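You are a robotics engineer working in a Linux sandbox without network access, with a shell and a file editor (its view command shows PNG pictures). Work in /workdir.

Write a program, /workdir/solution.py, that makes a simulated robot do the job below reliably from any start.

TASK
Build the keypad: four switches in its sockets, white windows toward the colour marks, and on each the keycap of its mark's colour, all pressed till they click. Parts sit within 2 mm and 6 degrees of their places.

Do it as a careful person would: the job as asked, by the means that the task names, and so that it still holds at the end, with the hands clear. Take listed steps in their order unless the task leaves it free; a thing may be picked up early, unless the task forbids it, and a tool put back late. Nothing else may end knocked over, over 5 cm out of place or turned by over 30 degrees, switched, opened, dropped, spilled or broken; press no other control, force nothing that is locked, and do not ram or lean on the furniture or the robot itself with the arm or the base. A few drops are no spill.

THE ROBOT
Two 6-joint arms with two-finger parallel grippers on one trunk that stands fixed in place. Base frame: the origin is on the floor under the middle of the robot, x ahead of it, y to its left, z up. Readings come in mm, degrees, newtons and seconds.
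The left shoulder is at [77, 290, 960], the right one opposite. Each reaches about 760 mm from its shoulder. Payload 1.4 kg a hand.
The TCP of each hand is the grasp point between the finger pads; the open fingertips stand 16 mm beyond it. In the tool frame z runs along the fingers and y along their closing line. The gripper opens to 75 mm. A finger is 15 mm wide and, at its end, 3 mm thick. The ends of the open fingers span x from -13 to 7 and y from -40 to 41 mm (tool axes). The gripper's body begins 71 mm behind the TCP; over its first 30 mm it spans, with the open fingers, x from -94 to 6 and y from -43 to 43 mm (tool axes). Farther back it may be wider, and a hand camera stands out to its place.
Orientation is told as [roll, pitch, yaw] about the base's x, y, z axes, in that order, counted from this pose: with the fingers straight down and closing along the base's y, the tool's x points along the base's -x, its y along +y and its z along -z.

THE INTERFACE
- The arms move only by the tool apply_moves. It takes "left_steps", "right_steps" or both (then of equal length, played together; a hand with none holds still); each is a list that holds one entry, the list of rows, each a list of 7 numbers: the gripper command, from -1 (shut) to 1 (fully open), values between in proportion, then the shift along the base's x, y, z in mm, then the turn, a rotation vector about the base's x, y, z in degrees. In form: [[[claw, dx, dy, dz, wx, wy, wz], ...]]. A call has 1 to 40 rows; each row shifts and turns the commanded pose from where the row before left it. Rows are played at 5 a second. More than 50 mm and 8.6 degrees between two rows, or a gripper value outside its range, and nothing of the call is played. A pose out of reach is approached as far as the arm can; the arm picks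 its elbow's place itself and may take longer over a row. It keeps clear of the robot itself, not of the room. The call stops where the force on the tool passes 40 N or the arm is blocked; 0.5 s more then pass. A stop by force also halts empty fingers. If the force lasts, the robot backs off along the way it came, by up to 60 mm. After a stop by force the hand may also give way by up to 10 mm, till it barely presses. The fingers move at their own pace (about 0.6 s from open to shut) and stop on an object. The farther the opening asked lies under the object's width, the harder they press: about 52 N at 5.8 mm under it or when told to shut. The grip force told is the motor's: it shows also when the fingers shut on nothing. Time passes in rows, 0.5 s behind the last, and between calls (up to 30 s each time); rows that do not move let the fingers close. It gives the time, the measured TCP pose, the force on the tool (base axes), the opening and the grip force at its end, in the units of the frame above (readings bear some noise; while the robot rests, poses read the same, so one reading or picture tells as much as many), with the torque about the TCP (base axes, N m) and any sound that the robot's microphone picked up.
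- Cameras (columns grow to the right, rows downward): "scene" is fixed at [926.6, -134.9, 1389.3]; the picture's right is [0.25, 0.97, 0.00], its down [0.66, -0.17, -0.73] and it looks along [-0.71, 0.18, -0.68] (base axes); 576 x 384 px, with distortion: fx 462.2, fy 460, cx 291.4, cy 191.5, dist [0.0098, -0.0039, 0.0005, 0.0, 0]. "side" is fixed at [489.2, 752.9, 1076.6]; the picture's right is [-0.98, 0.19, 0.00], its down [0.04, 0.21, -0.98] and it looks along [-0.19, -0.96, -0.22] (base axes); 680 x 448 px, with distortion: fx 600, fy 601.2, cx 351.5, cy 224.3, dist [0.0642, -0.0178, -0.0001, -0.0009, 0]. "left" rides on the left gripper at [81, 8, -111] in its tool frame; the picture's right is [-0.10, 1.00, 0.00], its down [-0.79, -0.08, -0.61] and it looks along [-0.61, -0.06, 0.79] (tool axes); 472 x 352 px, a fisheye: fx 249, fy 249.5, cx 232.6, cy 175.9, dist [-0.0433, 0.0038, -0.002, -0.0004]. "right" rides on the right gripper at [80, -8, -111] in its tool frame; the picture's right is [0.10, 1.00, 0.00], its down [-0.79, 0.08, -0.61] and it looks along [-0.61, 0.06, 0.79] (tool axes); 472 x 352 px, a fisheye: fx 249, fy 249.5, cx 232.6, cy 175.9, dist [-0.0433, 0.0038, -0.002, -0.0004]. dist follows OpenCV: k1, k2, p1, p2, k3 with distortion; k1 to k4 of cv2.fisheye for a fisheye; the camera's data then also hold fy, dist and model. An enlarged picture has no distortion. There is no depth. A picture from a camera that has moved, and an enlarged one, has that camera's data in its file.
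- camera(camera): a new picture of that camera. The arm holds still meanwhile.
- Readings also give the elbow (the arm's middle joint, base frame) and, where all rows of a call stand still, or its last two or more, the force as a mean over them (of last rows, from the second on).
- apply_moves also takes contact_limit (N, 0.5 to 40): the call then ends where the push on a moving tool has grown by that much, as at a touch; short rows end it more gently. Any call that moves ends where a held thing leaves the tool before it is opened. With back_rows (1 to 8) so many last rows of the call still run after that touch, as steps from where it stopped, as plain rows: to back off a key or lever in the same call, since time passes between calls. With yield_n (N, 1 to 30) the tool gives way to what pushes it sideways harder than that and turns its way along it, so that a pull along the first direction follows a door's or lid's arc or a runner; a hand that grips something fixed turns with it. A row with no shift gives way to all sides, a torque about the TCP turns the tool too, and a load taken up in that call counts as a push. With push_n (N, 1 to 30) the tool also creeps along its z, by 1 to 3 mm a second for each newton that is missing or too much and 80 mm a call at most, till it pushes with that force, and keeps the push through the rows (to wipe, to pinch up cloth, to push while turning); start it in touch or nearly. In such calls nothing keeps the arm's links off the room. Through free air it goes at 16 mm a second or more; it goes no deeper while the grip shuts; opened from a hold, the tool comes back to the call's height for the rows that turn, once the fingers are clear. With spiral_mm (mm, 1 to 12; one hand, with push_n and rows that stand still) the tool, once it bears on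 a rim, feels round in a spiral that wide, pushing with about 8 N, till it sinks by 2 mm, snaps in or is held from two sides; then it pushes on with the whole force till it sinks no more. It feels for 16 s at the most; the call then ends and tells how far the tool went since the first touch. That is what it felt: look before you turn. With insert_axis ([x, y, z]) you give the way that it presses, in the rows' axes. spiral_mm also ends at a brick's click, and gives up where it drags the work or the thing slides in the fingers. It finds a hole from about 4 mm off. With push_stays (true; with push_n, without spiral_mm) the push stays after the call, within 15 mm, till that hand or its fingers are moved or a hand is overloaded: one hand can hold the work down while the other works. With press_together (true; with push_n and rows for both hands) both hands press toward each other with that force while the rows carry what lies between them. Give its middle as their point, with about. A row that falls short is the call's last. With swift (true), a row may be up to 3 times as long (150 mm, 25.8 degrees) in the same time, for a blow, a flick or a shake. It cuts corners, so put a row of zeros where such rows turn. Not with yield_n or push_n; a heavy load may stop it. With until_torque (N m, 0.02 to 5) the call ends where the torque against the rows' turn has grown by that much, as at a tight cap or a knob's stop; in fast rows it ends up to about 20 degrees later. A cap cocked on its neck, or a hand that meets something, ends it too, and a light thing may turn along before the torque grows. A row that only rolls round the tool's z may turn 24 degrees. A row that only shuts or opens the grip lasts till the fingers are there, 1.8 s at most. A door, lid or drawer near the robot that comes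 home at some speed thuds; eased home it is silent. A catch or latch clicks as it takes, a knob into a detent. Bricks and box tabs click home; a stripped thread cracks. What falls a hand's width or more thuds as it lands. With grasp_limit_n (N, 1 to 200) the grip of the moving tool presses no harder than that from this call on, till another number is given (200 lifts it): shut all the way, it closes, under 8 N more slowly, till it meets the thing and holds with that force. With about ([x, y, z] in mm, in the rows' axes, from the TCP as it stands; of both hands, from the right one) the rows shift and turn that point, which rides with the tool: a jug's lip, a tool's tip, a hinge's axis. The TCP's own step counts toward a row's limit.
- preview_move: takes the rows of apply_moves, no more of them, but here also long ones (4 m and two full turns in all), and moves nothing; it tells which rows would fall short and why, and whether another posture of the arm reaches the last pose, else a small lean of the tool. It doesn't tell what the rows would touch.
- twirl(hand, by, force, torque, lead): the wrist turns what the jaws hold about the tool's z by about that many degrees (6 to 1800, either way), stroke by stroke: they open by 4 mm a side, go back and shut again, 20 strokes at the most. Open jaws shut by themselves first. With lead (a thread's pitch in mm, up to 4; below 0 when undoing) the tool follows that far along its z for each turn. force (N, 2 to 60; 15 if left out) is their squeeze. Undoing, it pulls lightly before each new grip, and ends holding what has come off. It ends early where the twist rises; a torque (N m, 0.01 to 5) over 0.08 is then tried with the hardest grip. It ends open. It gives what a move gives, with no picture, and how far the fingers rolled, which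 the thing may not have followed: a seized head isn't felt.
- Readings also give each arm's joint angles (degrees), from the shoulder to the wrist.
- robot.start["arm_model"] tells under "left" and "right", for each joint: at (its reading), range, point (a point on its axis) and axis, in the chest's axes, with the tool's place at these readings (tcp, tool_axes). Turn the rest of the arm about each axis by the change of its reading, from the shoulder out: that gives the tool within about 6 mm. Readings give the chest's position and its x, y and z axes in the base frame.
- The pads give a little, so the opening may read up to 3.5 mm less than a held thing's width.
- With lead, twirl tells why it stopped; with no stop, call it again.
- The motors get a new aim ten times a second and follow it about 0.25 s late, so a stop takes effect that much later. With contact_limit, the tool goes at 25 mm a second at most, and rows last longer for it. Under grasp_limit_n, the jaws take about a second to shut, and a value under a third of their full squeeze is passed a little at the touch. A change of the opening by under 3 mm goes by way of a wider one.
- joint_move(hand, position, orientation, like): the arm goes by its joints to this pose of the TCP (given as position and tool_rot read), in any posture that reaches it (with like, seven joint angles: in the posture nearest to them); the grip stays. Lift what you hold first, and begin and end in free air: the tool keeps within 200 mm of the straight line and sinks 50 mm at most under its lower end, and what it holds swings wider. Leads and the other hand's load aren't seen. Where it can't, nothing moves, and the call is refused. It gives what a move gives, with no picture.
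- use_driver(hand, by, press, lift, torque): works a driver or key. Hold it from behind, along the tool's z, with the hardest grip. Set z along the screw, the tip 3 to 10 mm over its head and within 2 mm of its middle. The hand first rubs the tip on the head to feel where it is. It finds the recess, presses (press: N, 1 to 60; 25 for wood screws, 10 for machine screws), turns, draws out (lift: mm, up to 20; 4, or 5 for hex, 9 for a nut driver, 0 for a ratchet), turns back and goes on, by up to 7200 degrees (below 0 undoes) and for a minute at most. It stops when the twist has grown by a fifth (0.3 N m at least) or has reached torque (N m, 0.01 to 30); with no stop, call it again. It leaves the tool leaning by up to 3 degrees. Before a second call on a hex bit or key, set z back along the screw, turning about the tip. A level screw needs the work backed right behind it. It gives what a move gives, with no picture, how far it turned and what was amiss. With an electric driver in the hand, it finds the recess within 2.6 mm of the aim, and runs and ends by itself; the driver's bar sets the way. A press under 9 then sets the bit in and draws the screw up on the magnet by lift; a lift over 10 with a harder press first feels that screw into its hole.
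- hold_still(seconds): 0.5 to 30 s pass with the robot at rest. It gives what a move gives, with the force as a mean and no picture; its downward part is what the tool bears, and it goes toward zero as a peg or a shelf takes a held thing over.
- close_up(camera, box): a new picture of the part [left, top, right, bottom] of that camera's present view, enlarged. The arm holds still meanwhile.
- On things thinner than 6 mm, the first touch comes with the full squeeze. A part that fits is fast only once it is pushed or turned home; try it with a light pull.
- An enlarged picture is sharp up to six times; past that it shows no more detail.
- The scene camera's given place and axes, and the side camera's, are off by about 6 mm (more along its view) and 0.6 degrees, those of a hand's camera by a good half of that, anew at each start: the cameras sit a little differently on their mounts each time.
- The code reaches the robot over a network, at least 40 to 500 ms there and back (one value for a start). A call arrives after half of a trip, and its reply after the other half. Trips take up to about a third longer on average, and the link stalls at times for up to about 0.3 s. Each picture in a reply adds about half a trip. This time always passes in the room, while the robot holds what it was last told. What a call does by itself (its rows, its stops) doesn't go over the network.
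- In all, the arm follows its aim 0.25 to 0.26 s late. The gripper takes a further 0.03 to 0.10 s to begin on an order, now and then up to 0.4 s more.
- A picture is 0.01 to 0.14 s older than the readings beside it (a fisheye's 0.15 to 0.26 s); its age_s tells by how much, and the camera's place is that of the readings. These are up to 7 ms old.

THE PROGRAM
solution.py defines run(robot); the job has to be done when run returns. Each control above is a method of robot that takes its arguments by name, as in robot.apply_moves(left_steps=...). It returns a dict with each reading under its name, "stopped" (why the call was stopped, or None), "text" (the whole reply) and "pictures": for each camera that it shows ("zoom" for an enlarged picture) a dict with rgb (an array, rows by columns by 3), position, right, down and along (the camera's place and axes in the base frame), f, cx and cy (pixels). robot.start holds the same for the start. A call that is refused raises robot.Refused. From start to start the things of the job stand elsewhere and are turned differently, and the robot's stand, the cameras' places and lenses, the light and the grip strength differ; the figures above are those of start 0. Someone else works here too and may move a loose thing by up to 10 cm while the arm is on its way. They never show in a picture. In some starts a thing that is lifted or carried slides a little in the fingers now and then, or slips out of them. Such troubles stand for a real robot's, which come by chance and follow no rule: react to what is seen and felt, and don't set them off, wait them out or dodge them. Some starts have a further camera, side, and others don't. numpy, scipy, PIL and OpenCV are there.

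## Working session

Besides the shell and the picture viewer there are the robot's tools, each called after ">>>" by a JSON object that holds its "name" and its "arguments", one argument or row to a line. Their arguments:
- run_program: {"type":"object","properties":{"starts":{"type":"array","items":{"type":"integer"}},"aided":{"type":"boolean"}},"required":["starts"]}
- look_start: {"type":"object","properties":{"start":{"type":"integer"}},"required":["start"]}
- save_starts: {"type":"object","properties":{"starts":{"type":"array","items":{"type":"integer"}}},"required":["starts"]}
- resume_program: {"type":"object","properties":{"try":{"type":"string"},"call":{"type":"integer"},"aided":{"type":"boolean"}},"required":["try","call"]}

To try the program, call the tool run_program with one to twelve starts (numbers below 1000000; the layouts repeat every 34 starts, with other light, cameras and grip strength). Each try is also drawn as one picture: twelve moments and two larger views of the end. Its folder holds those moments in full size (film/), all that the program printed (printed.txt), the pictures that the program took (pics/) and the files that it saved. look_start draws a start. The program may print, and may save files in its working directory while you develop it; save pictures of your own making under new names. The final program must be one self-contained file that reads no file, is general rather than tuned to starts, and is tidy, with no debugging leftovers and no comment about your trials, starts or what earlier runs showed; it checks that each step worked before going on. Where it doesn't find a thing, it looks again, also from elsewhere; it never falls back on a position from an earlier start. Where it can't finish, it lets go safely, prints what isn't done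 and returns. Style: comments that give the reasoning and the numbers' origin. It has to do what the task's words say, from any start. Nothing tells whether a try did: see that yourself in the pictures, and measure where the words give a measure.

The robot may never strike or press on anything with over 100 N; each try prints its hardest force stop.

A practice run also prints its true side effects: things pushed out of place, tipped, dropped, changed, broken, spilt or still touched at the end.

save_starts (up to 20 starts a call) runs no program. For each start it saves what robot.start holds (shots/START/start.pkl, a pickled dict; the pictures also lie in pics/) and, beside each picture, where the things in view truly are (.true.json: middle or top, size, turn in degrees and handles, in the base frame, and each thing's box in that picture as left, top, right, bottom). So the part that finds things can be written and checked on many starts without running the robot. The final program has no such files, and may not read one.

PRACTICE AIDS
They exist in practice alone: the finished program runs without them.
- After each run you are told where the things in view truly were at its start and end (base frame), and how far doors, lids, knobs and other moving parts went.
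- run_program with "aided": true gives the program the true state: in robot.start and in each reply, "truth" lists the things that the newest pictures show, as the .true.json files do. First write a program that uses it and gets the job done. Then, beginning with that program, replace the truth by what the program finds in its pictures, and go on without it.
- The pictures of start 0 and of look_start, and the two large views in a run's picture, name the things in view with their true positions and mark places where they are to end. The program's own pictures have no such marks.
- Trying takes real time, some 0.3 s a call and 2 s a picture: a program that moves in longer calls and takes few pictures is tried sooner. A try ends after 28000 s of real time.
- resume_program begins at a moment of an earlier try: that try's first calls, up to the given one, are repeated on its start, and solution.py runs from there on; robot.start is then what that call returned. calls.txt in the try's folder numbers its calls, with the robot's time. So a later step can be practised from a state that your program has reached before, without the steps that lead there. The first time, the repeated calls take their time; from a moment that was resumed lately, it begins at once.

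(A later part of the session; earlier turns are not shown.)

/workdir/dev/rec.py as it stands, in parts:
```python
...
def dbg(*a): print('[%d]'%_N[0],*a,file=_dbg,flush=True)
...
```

```bash
cd /workdir/dev; cat > dv.py <<'E'
"""dv.py run name x y a b : identify lines near (x,y) within calls a..b"""
import sys,re
run,name,x,y,a,b=sys.argv[1:]; x,y,a,b=map(float,(x,y,a,b))
for l in open(f'/workdir/runs/{run}/dbg.txt'):
    m=re.match(r'\[(\d+)\] (identify|EXAMINE) (switch|\w+ keycap) \(?(\S+) (\S+)',l)
    if m and a<=int(m[1])<=b and name in m[3] and abs(float(m[4])-x)<35 and abs(float(m[5])-y)<35: print(l[:120].rstrip())
E
python3 dv.py 027_start68 green 579 10 485 680; echo; python3 dv.py 027_start70 switch 486 47 621 900; echo;  python3 dv.py 027_start77 red 550 83 596 830; echo; grep -v identify ../runs/027_start73/dbg.txt | awk -F'[][]' '$2>=690' | grep -E 'STEP|SETB|EXAM' | cut -c1-130 | head -30
```

```text
[493] identify green keycap 572.0 0.0 (576 2 757.1 h-172 t179) 0.89 merit 1.47
[500] identify green keycap 574.0 0.0 (577 1 759.5 h-173 t179) 1.00 merit 1.64
[508] identify green keycap 577.0 0.7 (577 5 760.5 h-174 t180) 0.99 merit 1.53
[508] EXAMINE green keycap (577 1 759.5 h-173 t179) (577 5 760.5 h-174 t180)
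[512] identify green keycap 575.8 2.0 (577 5 760.5 h-174 t179) 1.00 merit 1.54
[512] EXAMINE green keycap (576 2 757.1 h-172 t179) (577 5 760.5 h-174 t179)
[517] identify green keycap 576.0 0.0 (577 1 760.5 h-85 t178) 1.00 merit 1.66
[521] identify green keycap 577.5 0.6 (577 4 760.9 h-174 t180) 1.00 merit 1.54
[521] EXAMINE green keycap (577 1 760.5 h-85 t178) (577 4 760.9 h-174 t180)
[528] identify green keycap 572.0 -2.0 (577 1 756.5 h-83 t180) 0.88 merit 1.47
[534] identify green keycap 577.1 0.9 (576 4 760.6 h-84 t179) 1.00 merit 1.53
[534] EXAMINE green keycap (577 1 756.5 h-83 t180) (576 4 760.6 h-84 t179)
[545] identify green keycap 574.0 -2.0 (577 3 756.3 h-85 t178) 0.91 merit 1.47
[550] identify green keycap 574.0 -2.0 (575 2 756.0 h-174 t178) 0.96 merit 1.48
[556] identify green keycap 575.4 1.9 (576 3 760.2 h-84 t179) 1.00 merit 1.54
[556] EXAMINE green keycap (575 2 756.0 h-174 t178) (576 3 760.2 h-84 t179)
[569] identify green keycap 570.0 2.0 (574 2 758.7 h-174 t178) 0.98 merit 1.60
[573] identify green keycap 573.7 1.8 (578 6 760.4 h-84 t179) 0.99 merit 1.51
[573] EXAMINE green keycap (574 2 758.7 h-174 t178) (578 6 760.4 h-84 t179)
[580] identify green keycap 572.0 -2.0 (576 2 756.2 h-173 t179) 0.94 merit 1.46
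[586] identify green keycap 576.0 2.5 (577 4 760.3 h-174 t180) 1.00 merit 1.54
[586] EXAMINE green keycap (576 2 756.2 h-173 t179) (577 4 760.3 h-174 t180)
[591] identify green keycap 574.0 4.0 (576 5 760.2 h-173 t179) 1.00 merit 1.50
[598] identify green keycap 574.0 -8.0 (575 0 755.3 h-175 t177) 1.00 merit 1.61
[604] identify green keycap 575.3 0.2 (577 3 759.8 h-174 t180) 1.00 merit 1.53
[604] EXAMINE green keycap (575 0 755.3 h-175 t177) (577 3 759.8 h-174 t180)
[618] identify green keycap 576.0 0.0 (578 2 760.7 h-84 t179) 1.00 merit 1.61
[627] identify green keycap 574.0 0.0 (576 2 760.0 h-174 t179) 0.99 merit 1.58
[631] identify green keycap 576.0 1.7 (577 5 760.2 h-174 t180) 1.00 merit 1.54
[631] EXAMINE green keycap (576 2 760.0 h-174 t179) (577 5 760.2 h-174 t180)
[647] identify green keycap 576.0 -4.0 (577 1 756.5 h-175 t178) 0.93 merit 1.49
[653] identify green keycap 576.6 1.3 (577 4 760.0 h-84 t179) 1.00 merit 1.54
[653] EXAMINE green keycap (577 1 756.5 h-175 t178) (577 4 760.0 h-84 t179)

[630] identify switch 484.0 52.0 False 0.34 merit 0.00
[637] identify switch 502.0 30.0 False 0.27 merit 0.00
[650] identify switch 496.0 32.0 False 0.28 merit 0.00
[652] identify switch 476.0 52.0 (478 51 754.9 h-55 t102) 0.77 merit 0.61
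[660] identify switch 506.0 32.0 False 0.26 merit 0.00
[671] identify switch 490.0 48.0 False 0.20 merit 0.00
[681] identify switch 464.0 72.0 False 0.14 merit 0.00
[688] identify switch 484.0 52.0 (482 49 754.5 h45 t141) 0.83 merit 0.62
[694] identify switch 484.0 52.0 False 0.18 merit 0.00
[734] identify switch 484.0 52.0 False 0.13 merit 0.00
[744] identify switch 488.0 48.0 False 0.00 merit 0.00
[748] identify switch 514.0 22.0 False 0.48 merit 0.00
[777] identify switch 506.0 28.0 False 0.15 merit 0.00
[778] identify switch 480.0 50.0 (479 50 755.6 h-57 t103) 0.66 merit 0.43
[785] identify switch 482.0 52.0 (480 50 754.0 h35 t103) 0.70 merit 0.67
[796] identify switch 506.0 28.0 False 0.21 merit 0.00
[797] identify switch 460.0 62.0 False 0.24 merit 0.00
[808] identify switch 484.0 54.0 False 0.26 merit 0.00
[817] identify switch 488.0 58.0 False 0.41 merit 0.00
[827] identify switch 486.0 50.0 False 0.21 merit 0.00
[837] identify switch 486.0 50.0 False 0.49 merit 0.00
[847] identify switch 502.0 32.0 False 0.05 merit 0.00
[867] identify switch 458.0 74.0 False 0.27 merit 0.00
[876] identify switch 486.0 52.0 (483 50 756.3 h137 t141) 0.61 merit 0.64
[879] identify switch 514.0 28.0 False 0.27 merit 0.00
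[893] identify switch 486.0 50.0 (487 52 749.7 h44 t141) 0.76 merit 0.74

[602] identify red keycap 542.0 58.0 (544 58 750.9 h7 t0) 0.60 merit 0.86
[609] identify red keycap 548.0 56.0 (549 57 757.9 h-169 t176) 0.65 merit 0.68
[620] identify red keycap 540.0 54.0 (542 56 758.8 h-172 t179) 0.60 merit 0.90
[627] identify red keycap 541.8 56.0 False 0.42 merit 0.00
[627] EXAMINE red keycap (542 56 758.8 h-172 t179) False
[634] identify red keycap 546.0 78.0 (544 84 750.4 h17 t0) 0.68 merit 0.66
[643] identify red keycap 542.0 82.0 (543 81 758.0 h-85 t177) 0.68 merit 0.72
[650] identify red keycap 546.0 66.0 (538 66 760.8 h169 t97) 0.87 merit 1.07
[670] identify red keycap 552.0 64.0 (553 65 756.0 h-170 t178) 0.82 merit 1.01
[677] identify red keycap 538.0 82.0 (539 83 758.8 h-173 t179) 0.67 merit 0.83
[684] identify red keycap 544.0 68.0 (544 71 750.7 h-163 t97) 0.69 merit 0.84
[709] identify red keycap 552.0 60.0 (553 58 747.4 h3 t0) 0.73 merit 0.86
[714] identify red keycap 542.0 60.0 (545 64 763.3 h-23 t98) 0.66 merit 0.99
[725] identify red keycap 538.0 84.0 (541 84 758.0 h-173 t180) 0.71 merit 0.76
[740] identify red keycap 534.0 50.0 False 0.42 merit 0.00
[770] identify red keycap 548.0 70.0 (549 72 757.7 h-175 t177) 0.60 merit 0.65
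[780] identify red keycap 546.0 72.0 (548 69 759.0 h58 t97) 0.67 merit 0.59
[828] identify red keycap 542.0 58.0 (544 59 750.9 h7 t0) 0.65 merit 0.93

[710] SETBACK no part that is wanted lies within reach 1.00
[724] STEP red keycap (434 133 747.1 h1 t1) left pitch 29>30 key2 (462 16 777.2 h-14 t0) cost 8.8 t1262
[728] SETBACK the red keycap lies otherwise than it did 0.32
[728] SETBACK no part that is wanted lies within reach 0.32
[756] EXAMINE red keycap (432 133 757.3 h-179 t178) (433 134 758.6 h-179 t178)
[756] SETBACK no part that is wanted lies within reach 0.43
[784] EXAMINE red keycap (432 133 756.4 h-179 t177) (433 135 759.9 h-89 t179)
[784] SETBACK no part that is wanted lies within reach 0.16
[812] EXAMINE red keycap (432 134 756.9 h-179 t178) (433 135 759.8 h-178 t170)
[812] SETBACK no part that is wanted lies within reach 0.28
[841] EXAMINE red keycap (432 135 757.5 h-179 t178) (432 134 758.5 h-179 t180)
[841] SETBACK no part that is wanted lies within reach 0.23
[870] EXAMINE red keycap (432 134 757.2 h-179 t178) (432 134 758.7 h-90 t180)
[870] SETBACK no part that is wanted lies within reach 0.30
[898] EXAMINE red keycap (433 134 756.6 h-179 t177) (432 135 759.2 h-179 t180)
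[898] SETBACK no part that is wanted lies within reach 1.00
[926] EXAMINE red keycap (432 134 756.9 h-179 t178) (433 134 759.9 h-180 t179)
[926] SETBACK no part that is wanted lies within reach 0.19
[955] EXAMINE red keycap (432 133 756.7 h-179 t177) (433 134 759.2 h-179 t179)
[955] SETBACK no part that is wanted lies within reach 0.43
[969] STEP red keycap (434 132 747.1 h90 t1) left pitch 30>30 key2 (462 16 777.2 h-14 t0) cost 8.8 t1686
[973] SETBACK the red keycap lies otherwise than it did 0.35
[973] SETBACK no part that is wanted lies within reach 0.35
[1001] EXAMINE red keycap (432 134 757.3 h-179 t178) (433 135 760.7 h-89 t180)
[1001] SETBACK no part that is wanted lies within reach 0.29
[1029] EXAMINE red keycap (432 133 756.8 h-179 t177) (433 133 759.7 h-89 t179)
[1029] SETBACK no part that is wanted lies within reach 0.17
[1058] EXAMINE red keycap (432 133 756.9 h-179 t177) (432 135 759.6 h-179 t170)
[1058] SETBACK no part that is wanted lies within reach 0.46
[1072] STEP red keycap (433 132 747.3 h0 t1) right pitch 31>30 key2 (462 16 777.2 h-14 t0) cost 9.1 t1864
```

```bash
cd /workdir; ls; wc -l src/*; cat src/1_pose.py src/2_shapes.py
```

```text
dev
pics
runs
shots
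solution.py
src
src_v1
start0
tab.py
tab2.py
v
   67 src/1_pose.py
  116 src/2_shapes.py
  239 src/3_picture.py
  296 src/4_arm.py
  166 src/5_bench.py
  111 src/6_plan.py
  551 src/7_job.py
 1546 total
"""Build the keypad: four switches into the sockets, then the four keycaps onto them.

The arms' readings are off by millimetres and degrees, more than a socket allows. So every
grasp and every insertion is steered by the camera on the hand: models of the fingers, the
part and the case are fitted to the edges in enlarged pictures, and the hand moves by the
difference. Units are millimetres, degrees and newtons; a pose is a 4 x 4 matrix.
"""
import re
from dataclasses import dataclass
from itertools import product

import cv2
import numpy as np
from numpy.linalg import inv, norm
from scipy.ndimage import gaussian_filter1d
from scipy.spatial import ConvexHull
from scipy.spatial.transform import Rotation


class Setback(Exception):
    """A step did not work; the message says what was seen or felt."""


# ------------------------------------------------------------------------------------ poses

def shift(x=0.0, y=0.0, z=0.0):
    pose = np.eye(4)
    pose[:3, 3] = x, y, z
    return pose


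def turn(x=0.0, y=0.0, z=0.0):
    """The pose that turns by a rotation vector."""
    pose = np.eye(4)
    pose[:3, :3] = cv2.Rodrigues(np.radians([x, y, z]))[0]
    return pose


def place(pose):
    return pose[..., :3, 3]


def apply(pose, points):
    """Carry rows of points through a pose, or through a whole stack of poses."""
    return np.asarray(points, float) @ pose[..., :3, :3].swapaxes(-1, -2) + pose[..., None, :3, 3]


def nudge(pose, step):
    """Shift a pose by step[:3] and turn it about its own origin by step[3:], in outer axes."""
    moved = turn(*step[3:]) @ pose
    moved[:3, 3] = place(pose) + step[:3]
    return moved


def gap(start, end):
    """The step with which nudge() takes one pose to the other."""
    rotation = Rotation.from_matrix(end[:3, :3] @ start[:3, :3].T)
    return np.r_[place(end) - place(start), np.degrees(rotation.as_rotvec())]


def heading(pose):
    return np.degrees(np.arctan2(pose[1, 0], pose[0, 0]))


def tilt(pose):
    return np.degrees(np.arccos(np.clip(pose[..., 2, 2], -1, 1)))


# ----------------------------------------------------------------------------------- shapes
# Switches, caps and sockets are of the common MX kind. Sizes that this does not settle, and
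# those of the fingers, were measured in enlarged pictures.

class Solid:
    """A convex piece of one colour."""

    def __init__(self, colour, *corners):
        self.colour = colour
        self.points = np.vstack(corners).astype(float)
        self.planes = np.unique(ConvexHull(self.points).equations.round(5), axis=0)


def ring(half_x, half_y, z, radius=0.0, x=0.0, y=0.0):
    """Points round a level rectangle with rounded corners."""
    angles = np.radians(np.add.outer([0, 90, 180, 270], [0, 30, 60, 90] if radius else [45]).ravel())
    corners = np.repeat([[1, 1], [-1, 1], [-1, -1], [1, -1]], len(angles) // 4, axis=0)
    flat = corners * [half_x - radius, half_y - radius] + radius * np.c_[np.cos(angles), np.sin(angles)]
    return np.c_[flat + [x, y], np.full(len(angles), z)]


def patch(colour, half_x, half_y, radius, x, y):
    return Solid(colour, ring(half_x, half_y, 0, radius, x, y), ring(half_x, half_y, 0.01, radius, x, y))


def placed(solids, pose):
    return [(solid, pose) for solid in solids]


HUES = ("yellow", "blue", "red", "green")

# The case's origin is the middle of its top; x runs along the row, y toward the marks.
CASE_HEIGHT = 18.0
KEY_X = (np.arange(4) - 1.5) * 19.05
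SOCKET_Y, MARK_Y = -6.68, 13.77


def case_shape(marks):
    solids = [Solid("case", ring(49.6, 23.6, 0, 4), ring(50, 24, -0.4, 4), ring(50, 24, -17, 4))]
    for x, colour in zip(KEY_X, marks):
        solids += [patch("socket", 7.04, 7.04, 0, x, SOCKET_Y), patch(colour, 7.04, 5.52, 2, x, MARK_Y)]
    return solids


# A switch's origin is under its flange, which ends on the case's top; its window faces +y.
SWITCH_SHAPE = [
    Solid("housing", ring(5.85, 5.85, -5, 0.5), ring(6.85, 6.85, -4, 0.8), ring(6.85, 6.85, 0, 0.8)),
    Solid("housing", ring(7.78, 7.78, 0, 0.8), ring(7.78, 7.78, 1.1, 0.8)),
    Solid("housing", ring(7.09, 7.09, 1, 1), ring(7.02, 7.02, 4.46, 1), ring(6.24, 6.24, 6.6, 1)),
    Solid("housing", ring(1.2, 1.2, -8.2, 1.2), ring(1.95, 1.95, -7.3, 1.95), ring(1.95, 1.95, -5, 1.95)),
    Solid("window", ring(4.1, 1.78, 6.68, y=5.4), ring(4.1, 0.1, 2.69, y=7.08)),
    Solid("stem", ring(3.55, 2.63, 6.6), ring(3.55, 2.63, 6.92)),
    Solid("stem", ring(2.05, 0.6, 6.92), ring(2.05, 0.6, 10.33)),
    Solid("stem", ring(0.6, 2.05, 6.92), ring(0.6, 2.05, 10.33)),
]


def cap_shape(colour):
    """A cap's origin is the middle of its lower rim."""
    return [Solid(colour, ring(9, 9, 0, 1), ring(8.87, 8.87, 4.33, 1.25), ring(8.05, 8.05, 8.85, 1.5))]


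# The hand's own frame has its origin between the fingertips and z up along the fingers, which
# close along y. The camera stands out toward -x, the fingers widen toward +x.
TOOL_IN_HAND = shift(z=16) @ turn(y=180)


def finger_shape(opening):
    """The lower 32 mm of both fingers, and above them a rough bound of what else they hide."""
    sections = [(0, -4.6, 5, 2.44, 0.3), (0.4, -5.6, 6.2, 3.09, 1), (1.6, -6, 7.8, 3.34, 1.24), (32, -6, 36, 8.74, 1.24)]
    blade = [(x, y, z) for z, front, back, thick, r in sections
             for x, y in ((back, 1.2), (back, thick), (front, 1.2), (front, thick - r),
                          (front + 0.3 * r, thick - 0.3 * r), (front + r, thick))]
    pad = [(x, y, z) for y in (0, 1.3) for x, z in ((-5.1, 0.4), (6, 0.4), (32.5, 32), (-5.1, 32))]
    root = [(x, y, z) for z, back, thick in ((28, 34, 9.4), (76, 94, 34)) for x in (-7, back) for y in (-1, thick)]
    return [Solid(colour, (np.array(points) + [0, opening / 2, 0]) * [1, side, 1])
            for side in (1, -1) for colour, points in (("finger", blade), ("finger", pad), ("hidden", root))]


@dataclass(eq=False)
class Kind:
    """A sort of part. Heights are those of its origin, or counted from it."""
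    name: str
    colours: tuple  # by which it is spotted
    solids: list
    width: float    # between the fingers
    tips: float     # how low the fingertips reach on it when it is upright
    waist: float    # the height at which the fingers are centred on it: a switch's flange, a cap's top
    middle: float   # where they take it when it is not
    seat: float     # height over the case's top when home
    rim: float      # the same when it has missed and stands on top
    rests: tuple    # turns about x and y at which it can lie on the table
    releases: tuple  # tilts at which it may be let go on the way to righting it
    sides: tuple    # headings at which it looks different

    def __post_init__(self):
        self.points = np.vstack([solid.points for solid in self.solids])

    def resting(self, x, y, z, rotation):
        """Its pose when it lies at (x, y), turned so, on a surface at height z."""
        return shift(x, y, z - apply(rotation, self.points)[:, 2].min()) @ rotation


SWITCH = Kind("switch", ("housing", "stem"), SWITCH_SHAPE, width=15.6, tips=-0.4, waist=1.1, middle=0.5, seat=0, rim=5,
              rests=((0, 0), (16, 16), (0, 35), (0, 78), (0, 103), (0, 142), (0, 180)),
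              releases=(0, 35, 78, 103), sides=(0, 90, 180, 270))
CAPS = {hue: Kind(hue + " keycap", (hue,), cap_shape(hue), width=18, tips=1.6, waist=8.85, middle=5, seat=6.5, rim=10.3,
                  rests=((0, 0), (0, 97), (0, 180)), releases=(0, 40, 105), sides=(0,)) for hue in HUES}


@dataclass(eq=False)
class Part:
    kind: Kind
    pose: np.ndarray
```

```bash
cd /workdir; cat src/3_picture.py
```

```text
# --------------------------------------------------------------------------------- pictures
# Colours are given as multiples of the table's RGB in the same picture, which takes out the
# exposure and the colour cast.
COLOURS = {
    "table": (1, 1, 1), "case": (0.82, 0.95, 1), "socket": (0.15, 0.28, 0.19), "housing": (0.2, 0.2, 0.21),
    "window": (1.07, 1.27, 1.33), "stem": (0.78, 0.41, 0.12), "finger": (0.34, 0.38, 0.4),
    "yellow": (1.13, 1.08, 0.23), "blue": (0.26, 0.56, 1.08), "red": (0.91, 0.31, 0.29), "green": (0.27, 0.82, 0.47),
}
STRONG = HUES + ("stem",)
TABLE_TINT = np.array([0.22, -0.15])  # log(R/G) and log(B/G) of the pink top, as a first guess


def colour_features(rgb):
    """Brightness and two tints, each in units of its spread over a shaded surface."""
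    logs = np.log(np.asarray(rgb, np.float32) + 0.08)
    red, green, blue = np.moveaxis(logs, -1, 0)
    return np.stack([logs.mean(-1) / 0.35, (red - green) / 0.17, (blue - green) / 0.2], -1)


def mismatch(features, colour):
    """0 for that very colour, over 1 for another. A strong colour is known in the hand's shadow too."""
    shades = ((1, 0), (0.5, 0.7), (0.25, 1.5)) if colour in STRONG else ((1, 0),)
    return np.log1p(np.min([((features - colour_features(np.multiply(light, COLOURS[colour]))) ** 2).sum(-1) + odds
                            for light, odds in shades], axis=0) / 3)


def grain(features):
    """The run of the edges in a picture: cosine and sine of twice their angle, fading where they are faint."""
    dx, dy = (cv2.Sobel(features, -1, *order) / 8 for order in ((1, 0), (0, 1)))
    xx, yy, xy = ((a * b).sum(-1, keepdims=True) for a, b in ((dx, dx), (dy, dy), (dx, dy)))
    return np.dstack([xx - yy, 2 * xy]) / (xx + yy + 0.1)


def edge_filter(inside, outside):
    """RGB weights that step by 1 across the edge between two colours, how plain that edge is, and
    the strong inside colour's brightness if the step is to be taken relative to that (else 0)."""
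    a, b = np.array(COLOURS[inside]), np.array(COLOURS[outside])
    by_hue = inside in STRONG and outside not in STRONG
    weights = a - b
    if by_hue or (inside, outside) == ("case", "table"):
        weights = a - b * (a @ b) / (b @ b)  # blind to shadows on the ground beside the thing
    strength = weights @ (a - b)
    return np.r_[weights / strength, min(1, 2 * np.sqrt(strength)), by_hue * a.mean()]


@dataclass
class Fit:
    pose: np.ndarray
    share: float        # of the visible outline, the part that lies on an edge of the picture
    spread: np.ndarray  # covariance of the pose, as a step for nudge()


class Picture:
    """An enlarged picture, which has no distortion, taken from a known pose."""

    def __init__(self, data, pose, fingers, tint):
        self.pose, self.fingers = pose, fingers
        self.to_camera = inv(pose)
        self.focal, self.centre = data["f"], np.array([data["cx"], data["cy"]])
        rgb = cv2.GaussianBlur(data["rgb"].astype(np.float32), (0, 0), 0.7)
        self.size = np.array(rgb.shape[1::-1])
        samples = cv2.blur(rgb, (6, 6))[::6, ::6].reshape(-1, 3) + 1
        samples = samples[samples[:, 1] > 0.4 * np.percentile(samples[:, 1], 90)]
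        tints = np.log(samples[:, [0, 2]] / samples[:, [1]])
        for _ in range(3):  # the grey case lies 0.15 from the table's tint, so half of that parts them
            distance = norm(tints - tint, axis=1)
            on_table = distance <= max(0.08, np.percentile(distance, 2))
            tint = np.median(tints[on_table], axis=0)
        self.tint = tint
        self.image = rgb / (np.median(samples[on_table, 1]) * np.exp([tint[0], 0, tint[1]])).astype(np.float32)

    def project(self, points):
        local = apply(self.to_camera, points)
        return local[..., :2] / np.maximum(local[..., 2:], 1) * self.focal + self.centre

    def shows(self, pixels, border=6):
        return ((pixels > border) & (pixels < self.size - 1 - border)).all(-1)

    def sample(self, pixels):
        return cv2.remap(self.image, pixels.astype(np.float32), None, cv2.INTER_LINEAR, borderMode=cv2.BORDER_REPLICATE)

    def cast(self, scene, pixels):
        """For each pixel, the index of the nearest (solid, pose) of the scene there, or -1."""
        rays = np.c_[(pixels - self.centre) / self.focal, np.ones(len(pixels))]
        nearest, which = np.full(len(rays), np.inf), np.full(len(rays), -1)
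        for index, (solid, pose) in enumerate(scene):
            corners = self.project(apply(pose, solid.points))
            near = np.flatnonzero(((pixels >= corners.min(0)) & (pixels <= corners.max(0))).all(1))
            if len(near):
                local = self.to_camera @ pose
                normals = solid.planes[:, :3] @ local[:3, :3].T
                slope = rays[near] @ normals.T
                depth = (normals @ place(local) - solid.planes[:, 3]) / np.where(slope == 0, 1e-9, slope)
                enter, leave = np.where(slope < 0, depth, 0).max(1), np.where(slope >= 0, depth, np.inf).min(1)
                hit = (enter < leave) & (enter < nearest[near])
                nearest[near[hit]], which[near[hit]] = enter[hit], index
        return which

    def labels(self, scene, pixels):
        """The colour that the scene should show at each pixel."""
        names = np.array([solid.colour for solid, _ in scene] + ["table"])
        return names[self.cast(scene, pixels.reshape(-1, 2))].reshape(pixels.shape[:-1])

    def outline(self, solids, pose, others):
        """Points 3 px apart where a solid should meet another colour, their normals, and the filters."""
        scene = placed(solids, pose) + self.fingers + list(others)
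        points, normals, owners = [], [], []
        for index, solid in enumerate(solids):
            corners = apply(pose, solid.points)
            pixels = self.project(corners)
            first = cv2.convexHull(pixels.astype(np.float32), returnPoints=False)[:, 0]
            second = np.roll(first, -1)
            sides = pixels[second] - pixels[first]
            lengths = norm(sides, axis=1) + 1e-9
            ends = np.r_[0, np.cumsum(lengths)]
            along = np.arange(1.5, min(ends[-1], 4000), 3)
            side = np.searchsorted(ends, along) - 1
            part = ((along - ends[side]) / lengths[side])[:, None]
            on_side = corners[first[side]] * (1 - part) + corners[second[side]] * part
            # Blur rounds sharp corners off, so the 2 px next to them are left out.
            sharp = (np.roll(sides, 1, 0) * sides).sum(1) < 0.6 * lengths * np.roll(lengths, 1)
            keep = ~(sharp[side] & (along - ends[side] < 2) | np.roll(sharp, -1)[side] & (ends[side + 1] - along < 2))
            if solid.colour == "socket":  # the far rim has the pale inner wall under it and shows no clean edge
                outward = np.cross(corners[second[side]] - corners[first[side]], pose[:3, 2])
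                outward *= np.sign((outward * (on_side - corners.mean(0))).sum(1, keepdims=True))
                sight = place(self.pose) - on_side
                keep &= (outward * sight).sum(1) > -0.03 * norm(outward, axis=1) * sight[:, 2]
            points.append(on_side[keep])
            normals.append((sides[side, ::-1] * [1, -1] / lengths[side, None])[keep])
            owners.append(np.full(keep.sum(), index))
        points, normals, owners = map(np.concatenate, (points, normals, owners))
        pixels = self.project(points)
        probes = pixels + normals * np.array([-0.3, -2.5, 0.7, 3])[:, None, None]
        hits = self.cast(scene, probes.reshape(-1, 2)).reshape(4, -1)
        inside, deep, outside, far = np.array([solid.colour for solid, _ in scene] + ["table"])[hits]
        clean = ((hits[0] == owners) & (deep == inside) & (outside != inside) & (far == outside)
                 & (inside != "hidden") & (outside != "hidden") & self.shows(pixels))
        pairs = list(zip(inside[clean], outside[clean]))
        filters = {pair: edge_filter(*pair) for pair in set(pairs)}
        return points[clean], normals[clean], np.array([filters[pair] for pair in pairs])

    def edges(self, pixels, normals, filters, reach):
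        """How far along each normal the picture's edge lies, and a weight from 0 to 1."""
        offsets = np.arange(-reach - 3, reach + 3.01, 0.5)
        lines = pixels[:, None] + normals[:, None] * offsets[:, None]
        sideways = (normals[:, ::-1] * [1, -1])[:, None]
        profiles = sum(self.sample(lines + k * sideways) for k in (-1, 0, 1)) / 3
        levels, usual = (profiles * filters[:, None, :3]).sum(-1), filters[:, 4:]
        # The crease between a lit face and a shaded one steps in level too, but not in purity.
        purity = levels * np.where(usual > 0, (usual + 0.05) / (profiles.mean(-1) + 0.05), 1)
        level, purity, rgb, features = (-2 * gaussian_filter1d(values, 1.6, axis=1, order=1)[:, 5:-5]
                                        for values in (levels, purity, profiles, colour_features(profiles)))
        # Glare can give a face any colour, so an edge of any kind counts too. A full step of the right kind gives 0.28.
        plain = np.maximum(purity, 0) + 0.12 * np.tanh(norm(features, axis=-1) / 0.35) ** 2 * np.where(purity < -0.04, 0.6, 1)
        offsets, rows = offsets[5:-5], np.arange(len(pixels))
        best = (plain * np.exp(-0.5 * (offsets / reach) ** 2))[:, 1:-1].argmax(1) + 1
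        steps = np.where(purity[rows, best, None] > 0.06, level, norm(rgb, axis=-1))
        for _ in range(3):  # climb to the steepest place, from which the measures above stray a little
            climb = (steps[rows, best + 1] > steps[rows, best]) * 1 - (steps[rows, best - 1] > steps[rows, best])
            best = np.clip(best + climb, 1, len(offsets) - 2)
        before, peak, after = (steps[rows, best + k] for k in (-1, 0, 1))
        between = np.clip(0.5 * (before - after) / np.minimum(before - 2 * peak + after, -1e-6), -1, 1)
        weights = np.clip(plain[rows, best] / 0.2, 0, 1) ** 2 * (peak >= np.maximum(before, after))
        return offsets[best] + 0.5 * between, weights

    def fit(self, solids, expected, slack, others=(), start=None, axes=None, reaches=(8, 6, 4, 3, 2, 2)):
        """Lay the solids' outline on the picture's edges.

        slack is how far the pose may plausibly lie from the expected one: three shifts and
        three turns, along the axes of the pose `axes` or else the base's.
        """
        frame = np.kron(np.eye(2), np.eye(3) if axes is None else axes[:3, :3])
        stiffness = frame @ np.diag(1 / np.square(slack)) @ frame.T
        pose = expected if start is None else start
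        for reach in reaches:
            points, normals, filters = self.outline(solids, pose, others)
            if len(points) < 20:
                return Fit(pose, 0, inv(stiffness))
            offsets, weights = self.edges(self.project(points), normals, filters, reach)
            local = apply(self.to_camera, points)
            per_mm = np.c_[normals, -(normals * local[:, :2]).sum(1) / local[:, 2]] * self.focal / local[:, 2:]
            per_mm = per_mm @ self.to_camera[:3, :3]
            slopes = np.c_[per_mm, np.radians(np.cross(points - place(pose), per_mm))]
            step, strain = np.zeros(6), stiffness @ gap(expected, pose)
            for _ in range(5):  # least squares that ever less heed the points which disagree
                misses = offsets - slopes @ step
                heed = weights * filters[:, 3] / (1 + (4 * misses / reach) ** 2) / (reach / 2) ** 2
                information = slopes.T * heed @ slopes + stiffness
                step = np.linalg.solve(information, slopes.T @ (heed * offsets) - strain)
            pose = nudge(pose, step)
        on_edge = (abs(offsets - slopes @ step) < 1.2) & (weights > 0.08)
        return Fit(pose, np.average(on_edge, weights=filters[:, 3]), inv(information))

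    def slide(self, solids, poses, reach, others=()):
        """Slide each pose across the view, by up to reach, to where its colours suit the picture best.

        Returns (score, pose) pairs, the best first. The score is what a pixel of the thing gains
        on average over being taken for background: about 1 for the thing, under 0 for bare table.
        """
        per_mm = self.focal / apply(self.to_camera, [place(poses[0])])[0, 2]
        cell = int(np.clip(per_mm / 2, 2, 5))  # pixels are pooled to about half a millimetre
        columns, rows = self.size // cell

        def grid(low, high):
            return (np.stack(np.meshgrid(*map(np.arange, low, high)), -1) + 0.5) * cell - 0.5

        pooled = cv2.resize(self.image[:rows * cell, :columns * cell], (columns, rows), interpolation=cv2.INTER_AREA)
        features = colour_features(pooled)
        behind = self.labels(self.fingers + list(others), grid((0, 0), (columns, rows)))
        free = ~np.isin(behind, ("finger", "hidden"))
        background = np.minimum(mismatch(features, "table"), 1.2)
        for colour in set(np.unique(behind[free])) - {"table"}:
            background = np.where(behind == colour, np.minimum(background, mismatch(features, colour)), background)
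        colours = sorted({solid.colour for solid in solids} - {"hidden"})
        gains = [(background - mismatch(features, colour)) * free for colour in colours]
        clear = cv2.erode(free.astype(np.uint8), np.ones((5, 5)))
        # A part has about a third as many cells along its edges as within them; both are to count alike.
        gains += [3 * cv2.GaussianBlur(layer * clear, (0, 0), 0.7) for layer in np.moveaxis(grain(features), -1, 0)]
        cells = int(reach * per_mm / cell)
        border = cells + 60
        gains = [np.pad(gain, border).astype(np.float32) for gain in gains]
        palette = colour_features([COLOURS.get(solid.colour, COLOURS["finger"]) for solid in solids] + [COLOURS["table"]])
        names = np.array([solid.colour for solid in solids] + ["table"])
        found, area = [], 1
        for pose in poses:
            pixels = self.project(apply(pose, np.vstack([solid.points for solid in solids]))) // cell
            low, high = np.clip([pixels.min(0) - 2, pixels.max(0) + 2], -60, [columns + 59, rows + 59]).astype(int)
            centres = grid(low, high + 1)
            which = self.cast(placed(solids, pose), centres.reshape(-1, 2)).reshape(centres.shape[:2])
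            layers = [names[which] == colour for colour in colours] + list(np.moveaxis(grain(palette[which]), -1, 0))
            (left, top), (right, bottom) = low + border - cells, high + border + cells + 1
            scores = sum(cv2.matchTemplate(gain[top:bottom, left:right], layer.astype(np.float32), cv2.TM_CCORR)
                         for gain, layer in zip(gains, layers))
            _, score, _, corner = cv2.minMaxLoc(scores)
            across = self.pose[:3, :2] @ (np.array(corner) - cells) * cell / per_mm
            found.append((score, shift(*across) @ pose))
            area += np.sum(layers[:-2]) / len(poses)
        return sorted([(score / area, pose) for score, pose in found], key=lambda pair: -pair[0])
```

```bash
cd /workdir; cat src/4_arm.py
```

```text
# ------------------------------------------------------------------------------------- arms

class Kinematics:
    """One arm's six joints, from robot.start["arm_model"]."""

    # From the same model: where the wrist's two last axes cross in the hand's frame, the links
    # from the base axis outward, and the elbow's reading when the arm is straight.
    WRIST = np.array([44.2, 0, 182.2])
    SHOULDER_OUT, UPPER_ARM, FOREARM, WRIST_LINK, STRAIGHT = 20, 263.9, 252.2, 74, 13.74

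    def __init__(self, start, name):
        model, chest = start["arm_model"][name], np.array(start["chest position"])
        moving = [0, 1, 3, 4, 5, 6]  # the third reading belongs to no joint
        self.side = 1 if name == "left" else -1
        self.rest, self.limits = np.array(model["at"])[moving], np.array(model["range"])[moving]
        self.points, self.axes = np.array(model["point"])[moving] + chest, np.array(model["axis"])[moving]
        self.foot = np.r_[self.points[0, :2], self.points[1, 2]]
        tool = shift(*(model["tcp"] + chest))
        tool[:3, :3] = Rotation.from_matrix(np.transpose(model["tool_axes"])).as_matrix()
        self.rest_pose = tool @ inv(TOOL_IN_HAND)

    def chain(self, angles):
        """The joints' axes, points on them, and the hand's pose at these joint angles."""
        pose, axes, points = np.eye(4), [], []
        for axis, point, angle in zip(self.axes, self.points, angles - self.rest):
            axes.append(pose[:3, :3] @ axis)
            points.append(apply(pose, [point])[0])
            pose = pose @ shift(*point) @ turn(*axis * angle) @ shift(*-point)
        return np.array(axes), np.array(points), pose @ self.rest_pose

    def angles(self, poses):
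        """Joint angles, elbow up, for a pose or a stack of poses; the arm is straight for those too far."""
        x, y, z = np.moveaxis(poses[..., :3, :3] @ self.WRIST + place(poses) - self.foot, -1, 0)
        azimuth = np.arctan2(y, x)
        cos, sin = np.cos(azimuth)[..., None], np.sin(azimuth)[..., None]
        out = cos * poses[..., 0, :3] + sin * poses[..., 1, :3]
        across = cos * poses[..., 1, :3] - sin * poses[..., 0, :3]
        up = poses[..., 2, :3]
        lean, sway = np.arctan2(-out[..., 2], up[..., 2]), np.arcsin(np.clip(-across[..., 2], -1, 1))
        roll = np.arctan2(np.cos(sway) * across[..., 0] + np.sin(sway) * (np.cos(lean) * up[..., 0] - np.sin(lean) * out[..., 0]),
                          np.cos(lean) * out[..., 0] + np.sin(lean) * up[..., 0])
        radius = np.hypot(x, y) - self.SHOULDER_OUT - self.WRIST_LINK * np.sin(lean)
        height = z + self.WRIST_LINK * np.cos(lean)
        a, b, span = self.UPPER_ARM, self.FOREARM, np.hypot(radius, height)
        bend = np.arccos(np.clip((span ** 2 - a * a - b * b) / (2 * a * b), -1, 1))
        shoulder = np.degrees(np.arctan2(radius, height) - np.arctan2(b * np.sin(bend), a + b * np.cos(bend)))
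        elbow = np.degrees(bend) + self.STRAIGHT
        return np.stack([-self.side * np.degrees(azimuth), shoulder, elbow, 180 - np.degrees(lean) - shoulder - elbow,
                         90 + self.side * np.degrees(sway), self.side * np.degrees(roll)], -1)

    def margin(self, poses, offsets=0):
        """Degrees left to the nearest joint limit, where the joints read too low by these offsets.

        A straight elbow counts as a limit, with 3 mm of reach to the degree: so far the wrist
        moves when the hand is turned by a degree about its fingertips.
        """
        angles = self.angles(poses)
        reach = (self.UPPER_ARM + self.FOREARM) * (1 - np.cos(np.radians(angles[..., 2] - self.STRAIGHT) / 2))
        room = np.minimum(angles - offsets - self.limits[:, 0], self.limits[:, 1] - angles + offsets).min(-1)
        return np.minimum(room, reach / 3)

    def error_slopes(self, pose):
        """How the hand's true pose (a step for nudge) changes with each term of Calibration."""
        axes, points, _ = self.chain(self.angles(pose))
        # Rough masses (kg) with their places, each borne by the joints up to the given one.
        masses = [(1.2, points[1:3].mean(0), 1), (0.9, points[2:4].mean(0), 2), (0.4, points[4], 3),
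                  (0.9, apply(pose, [[35, 0, 116]])[0], 5)]
        torques = np.array([sum(axes[j] @ np.cross(at - points[j], [0, 0, -9.81e-3 * kg])
                                for kg, at, last in masses if j <= last) for j in range(6)])

        def about(axes, points):
            return np.c_[np.radians(np.cross(axes, place(pose) - points)), axes]

        joints = about(axes, points)
        return np.vstack([joints, (joints * torques[:, None])[1:5], about(np.eye(3)[:2], points[0]),
                          np.eye(3, 6), np.kron(np.eye(2), pose[:3, :3].T)]).T


class Calibration:
    """A Kalman filter for how far the hands truly lie from their readings, fed by views of the case.

    Each arm has 21 terms: 6 joint offsets, 4 joints' sag (degrees per N m), its base's tilt (2) and
    shift (3), and a shift and turn of the hand (6). The last 4 terms are the case's x, y, z and heading.
    Means and spreads were fitted to views of the case from many postures.
    """

    MEAN = [0] * 6 + [0.01, 0.14, 0.38, 0.65] + [0, -0.66, 0, 0, -2.5] + [0] * 6
    SPREAD = [0.7, 0.7, 0.7, 2, 1.2, 2.5] + [0.08, 0.12, 0.25, 0.3] + [0.6, 0.6, 5, 2.5, 2] + [0.5] * 3 + [0.35] * 3
    NOISE = [0.8, 0.8, 0.6, 0.25, 0.25, 0.2]  # what these terms leave unexplained in one view
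    TERMS = {"left": slice(0, 21), "right": slice(21, 42)}
    FIRST_HEIGHT = 750  # a work bench's usual height; the first views of the case put it right

    def __init__(self):
        self.state = np.r_[self.MEAN, self.MEAN, 0, 0, self.FIRST_HEIGHT + CASE_HEIGHT, 0]
        self.spread = np.diag(np.r_[self.SPREAD, self.SPREAD, 500, 500, 15, 180] ** 2)

    @property
    def table(self):
        return self.state[-2] - CASE_HEIGHT

    def error(self, arm, reading):
        return arm.joints.error_slopes(reading) @ self.state[self.TERMS[arm.name]]

    def loosen_case(self, millimetres):
        """The case may have slid or turned on the table."""
        self.spread[[-4, -3, -1], [-4, -3, -1]] += millimetres ** 2

    def learn(self, arm, seen):
        """Take in a Fit of the case, made with the hand's pose as believed so far."""
        case = shift(*self.state[-4:-1]) @ turn(z=self.state[-1])
        surprise = gap(case, seen.pose)
        surprise[3:] = *gap(turn(z=heading(seen.pose)), seen.pose)[3:5], (heading(seen.pose) - self.state[-1] + 180) % 360 - 180
        hand = arm.joints.error_slopes(arm.reading)
        lever = np.radians(np.cross(hand[3:].T, place(seen.pose) - place(arm.pose))).T
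        slopes = np.zeros((6, len(self.state)))
        slopes[:, self.TERMS[arm.name]] = -np.vstack([hand[:3] + lever, hand[3:]])
        slopes[[0, 1, 2, 5], [-4, -3, -2, -1]] = 1
        # Till the camera's place on the hand has been measured, a view is about five times as far off.
        noise = np.diag(np.square(self.NOISE)) * (1 if arm.mount_share else 25) + seen.spread
        if surprise @ inv(slopes @ self.spread @ slopes.T + noise) @ surprise > 30:  # far beyond chance for 6 numbers
            self.loosen_case(100)
        gain = self.spread @ slopes.T @ inv(slopes @ self.spread @ slopes.T + noise)
        self.state += gain @ surprise
        self.spread -= gain @ slopes @ self.spread


class Arm:
    """Moves one hand and takes its pictures. `reading` is the hand's pose as read, `pose` as believed."""

    # The hand's lowest corners at any pitch: fingertips, gripper body and camera.
    CORNERS = np.array([(x, side * y, z) for x, y, z in ((-5, 9, 0), (6, 9, 0), (94, 43, 87), (-100, 25, 116))
                        for side in (1, -1)])
    CRUISE = 50  # over the table: clears the finished keypad (34 mm) with a switch hanging from the fingers
    GRIP = 40    # newtons: firm against slipping, since the pads bear on little more than a switch's flange
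    # By preview_move, the beam that bears the arms bars the hand's corners below this z from about this x on.
    BEAM_X, BEAM_Z = 180, 880

    def __init__(self, robot, name, calibration, sounds):
        self.robot, self.name, self.calibration, self.sounds = robot, name, calibration, sounds
        self.joints = Kinematics(robot.start, name)
        self.lens = robot.start["pictures"][name]
        self.tint = TABLE_TINT
        self.claw = 1.0
        self.mishaps = []      # poses at which something went wrong, each with a cost for going there again
        self.mount_share = 0   # how well the fingertips were made out when the mount was measured
        self.take(robot.start)
        camera = shift(*self.lens["position"])
        camera[:3, :3] = Rotation.from_matrix(np.transpose([self.lens[key] for key in ("right", "down", "along")])).as_matrix()
        self.mount = inv(self.reading) @ camera

    def listen(self, reply):
        """A latch snaps as it takes, and pops as it lets go."""
        self.sounds += re.findall("snap|pop", str(reply.get("heard")))
        return reply

    def take(self, reply):
        self.reply = self.listen(reply)
        self.opening = reply[self.name + "_opening"]
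        self.force = np.array(reply[self.name + "_ft_force"])
        self.reading = shift(*reply[self.name + "_position"])
        self.reading[:3, :3] = Rotation.from_euler("xyz", reply[self.name + "_tool_rot"], degrees=True).as_matrix()
        self.reading = self.reading @ shift(z=-16)

    @property
    def pose(self):
        return nudge(self.reading, self.calibration.error(self, self.reading))

    def reading_for(self, pose):
        reading = pose
        for _ in range(3):
            reading = nudge(pose, -self.calibration.error(self, reading))
        return reading

    def play(self, readings, stride=30, rest=1, **options):
        """Run through poses, given as readings and counted from the present one."""
        rows, tool = [], self.reading @ TOOL_IN_HAND
        for reading in readings:
            step = gap(tool, reading @ TOOL_IN_HAND)
            count = int(np.ceil(max(norm(step[:3]) / stride, norm(step[3:]) / 8, 1)))
            rows += [[self.claw, *map(float, step / count)]] * count
            tool = reading @ TOOL_IN_HAND
        rows += [[self.claw, 0, 0, 0, 0, 0, 0]] * rest
        for first in range(0, len(rows), 40):
            self.take(self.robot.apply_moves(**{self.name + "_steps": [rows[first:first + 40]]}, **options))
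            if self.reply["stopped"]:
                raise Setback(f"the {self.name} arm stopped: {self.reply['stopped']}")

    def set_opening(self, millimetres):
        self.claw = min(1.0, millimetres / 37.5 - 1)
        self.play([], rest=3 if millimetres else 6, grasp_limit_n=self.GRIP)

    def grip(self):
        """Shut softly at first: a part that is struck by the pads hops up between them."""
        self.claw = -1.0
        self.play([], grasp_limit_n=6)
        self.set_opening(0)

    def holds(self, kind):
        return kind.width - 4 < self.opening < kind.width + 1  # the pads give by up to 3.5 mm

    def stroke(self, pose, stride=3):
        """A short, slow, straight move, and time to come to rest for a picture.

        The joints stick and slip: a stroke ends about 0.5 mm off by chance, and trimming
        that by tiny steps makes it worse. So corrections are only made along with a stroke.
        """
        goal = self.reading_for(pose)
        self.play([goal], stride, rest=3)
        if "out of reach" in self.reply["text"] and norm(place(goal) - place(self.reading)) > 4:
            self.mishaps.append((pose, 10))
            raise Setback(f"the {self.name} arm does not reach where it was sent")

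    def rise(self, millimetres, stride=6, rest=1):
        """Shift the aim straight up or down. In touch, each mm of it presses with about 1 N."""
        self.play([shift(z=millimetres) @ self.reading], stride, rest)

    def travel(self, pose):
        """Go up, across and down. The hand turns as its joints do, so the wrist never winds the wrong way."""
        floor = self.calibration.table + self.CRUISE
        ends = np.array([self.reading_for(shift(z=max(0, floor - self.lowest(end))) @ end) for end in (self.pose, pose)])
        first, last = self.joints.angles(ends)
        path = []
        for angles in np.linspace(first, last, int(abs(last - first).max() / 6) + 3)[1:-1]:
            while self.lowest(self.joints.chain(angles)[2]) < self.lowest(ends).min() - 2:
                angles += [0, -0.3, 0, 0.3 * (angles[3] < 85), 0, 0]  # raise the shoulder, keep the hand's lean
            path.append(self.joints.chain(angles)[2])
        # A straight line stays over the table, where a part that slips out can be had again. But it
        # must not stretch the arm: near a straight elbow, friction reads as a force that stops the move.
        straight = np.array(path)
        place(straight)[:] = np.linspace(*place(ends), len(path) + 2)[1:-1]
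        if (self.joints.margin(straight).min() > min(4, self.joints.margin(ends).min() - 0.5)
                and self.lowest(straight).min() > self.lowest(ends).min() - 5):
            path = list(straight)
        self.play([ends[0], *path, ends[1]], stride=20)
        self.stroke(pose, stride=6)

    def park(self):
        self.travel(shift(290, 320 * self.joints.side, self.calibration.table + 210))

    def lowest(self, poses):
        return apply(poses, self.CORNERS)[..., 2].min(-1)

    def margin(self, poses):
        return self.joints.margin(poses, self.calibration.state[Calibration.TERMS[self.name]][:6])

    def strain(self, poses):
        """A cost that grows near the joints' limits, and is infinite past them or at the robot's own stand."""
        x, _, z = np.moveaxis(apply(poses, self.CORNERS[4:]), -1, 0)
        margin, room = self.margin(poses), (x - self.BEAM_X + np.clip(z - self.BEAM_Z, 0, 15)).min(-1)
        costs = np.maximum(0, 12 - margin) / 4 + np.maximum(0, 25 - room) / 5
        for pose, cost in self.mishaps:  # what has failed before is rather tried another way
            alike = (poses[:, :3, :3] * pose[:3, :3]).sum((1, 2)) > 1 + 2 * np.cos(np.radians(13))
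            costs += cost * (alike & (norm(place(poses)[:, :2] - place(pose)[:2], axis=1) < 15))
        return np.where((margin > 3) & (room > 0), costs, np.inf)

    def viewpoint(self, target, distance, swing=0):
        """The easiest pose with the target in full view, from about that far and from that far round; or None."""
        bearing = np.degrees(np.arctan2(*(target - self.joints.foot)[1::-1]))
        choices = np.array(list(product(range(-90, 91, 15), range(-5, 41, 5), (1, 1.15, 1.3, 1.6, 2))))
        sight = np.array([0.34, 0, -0.94])  # 20 degrees off the fingers' line; they hide what lies past 32
        poses = np.array([shift(*target) @ turn(z=bearing + yaw) @ turn(y=-pitch)
                          @ shift(*-place(self.mount) - sight * distance * far) for yaw, pitch, far in choices])
        yaw, pitch, far = choices.T
        costs = self.strain(poses) + ((yaw - swing) / 30) ** 2 + ((pitch - 5) / 20) ** 2 + 6 * (far - 1)
        costs[self.lowest(poses) < self.calibration.table + self.CRUISE - 5] = np.inf
        return poses[costs.argmin()] if np.isfinite(costs.min()) else None

    def look(self, points):
        """An enlarged picture that takes in these points, as far as the camera sees them."""
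        lens, pose = self.lens, self.pose
        local = apply(inv(pose @ self.mount), points)
        matrix = np.array([[lens["f"], 0, lens["cx"]], [0, lens["fy"], lens["cy"]], [0, 0, 1]])
        rays = local[None, :, :2] / np.maximum(local[:, 2:], 1)
        pixels = cv2.fisheye.distortPoints(rays, matrix, np.array(lens["dist"], float))[0]
        size = np.array(lens["rgb"].shape[1::-1])
        low, high = np.clip(pixels.min(0), 0, size), np.clip(pixels.max(0), 0, size)
        half = np.clip((high - low).max() / 2, size[0] / 12, size[1] / 2)  # past six times nothing is gained
        middle = np.clip((low + high) / 2, half, size - half)
        box = [int(round(edge)) for edge in (*(middle - half), *(middle + half))]
        data = self.listen(self.robot.close_up(camera=self.name, box=box))["pictures"]["zoom"]
        return Picture(data, pose @ self.mount, placed(finger_shape(self.opening), pose), self.tint)

    def find_fingertips(self):
        """Measure where the camera truly sits on the hand, by the open fingertips before the table."""
        fingers, pose = finger_shape(self.opening), self.pose
        half = self.opening / 2 + 11
        picture = self.look(apply(pose, [[-6, -half, -6], [-6, half, -6], [-6, 0, 22]]))
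        picture.fingers = []
        sight = place(pose) - place(picture.pose)  # the mount is least sure along this line
        starts = picture.slide(fingers, [shift(*sight * share) @ pose for share in np.linspace(-0.06, 0.06, 7)], 7)
        seen = max((picture.fit(fingers, pose, [5, 5, 5, 0.3, 0.3, 0.3], start=start) for _, start in starts[:4]),
                   key=lambda fit: fit.share)
        if seen.share > max(0.7, self.mount_share):
            self.mount, self.mount_share = inv(seen.pose) @ picture.pose, seen.share
```

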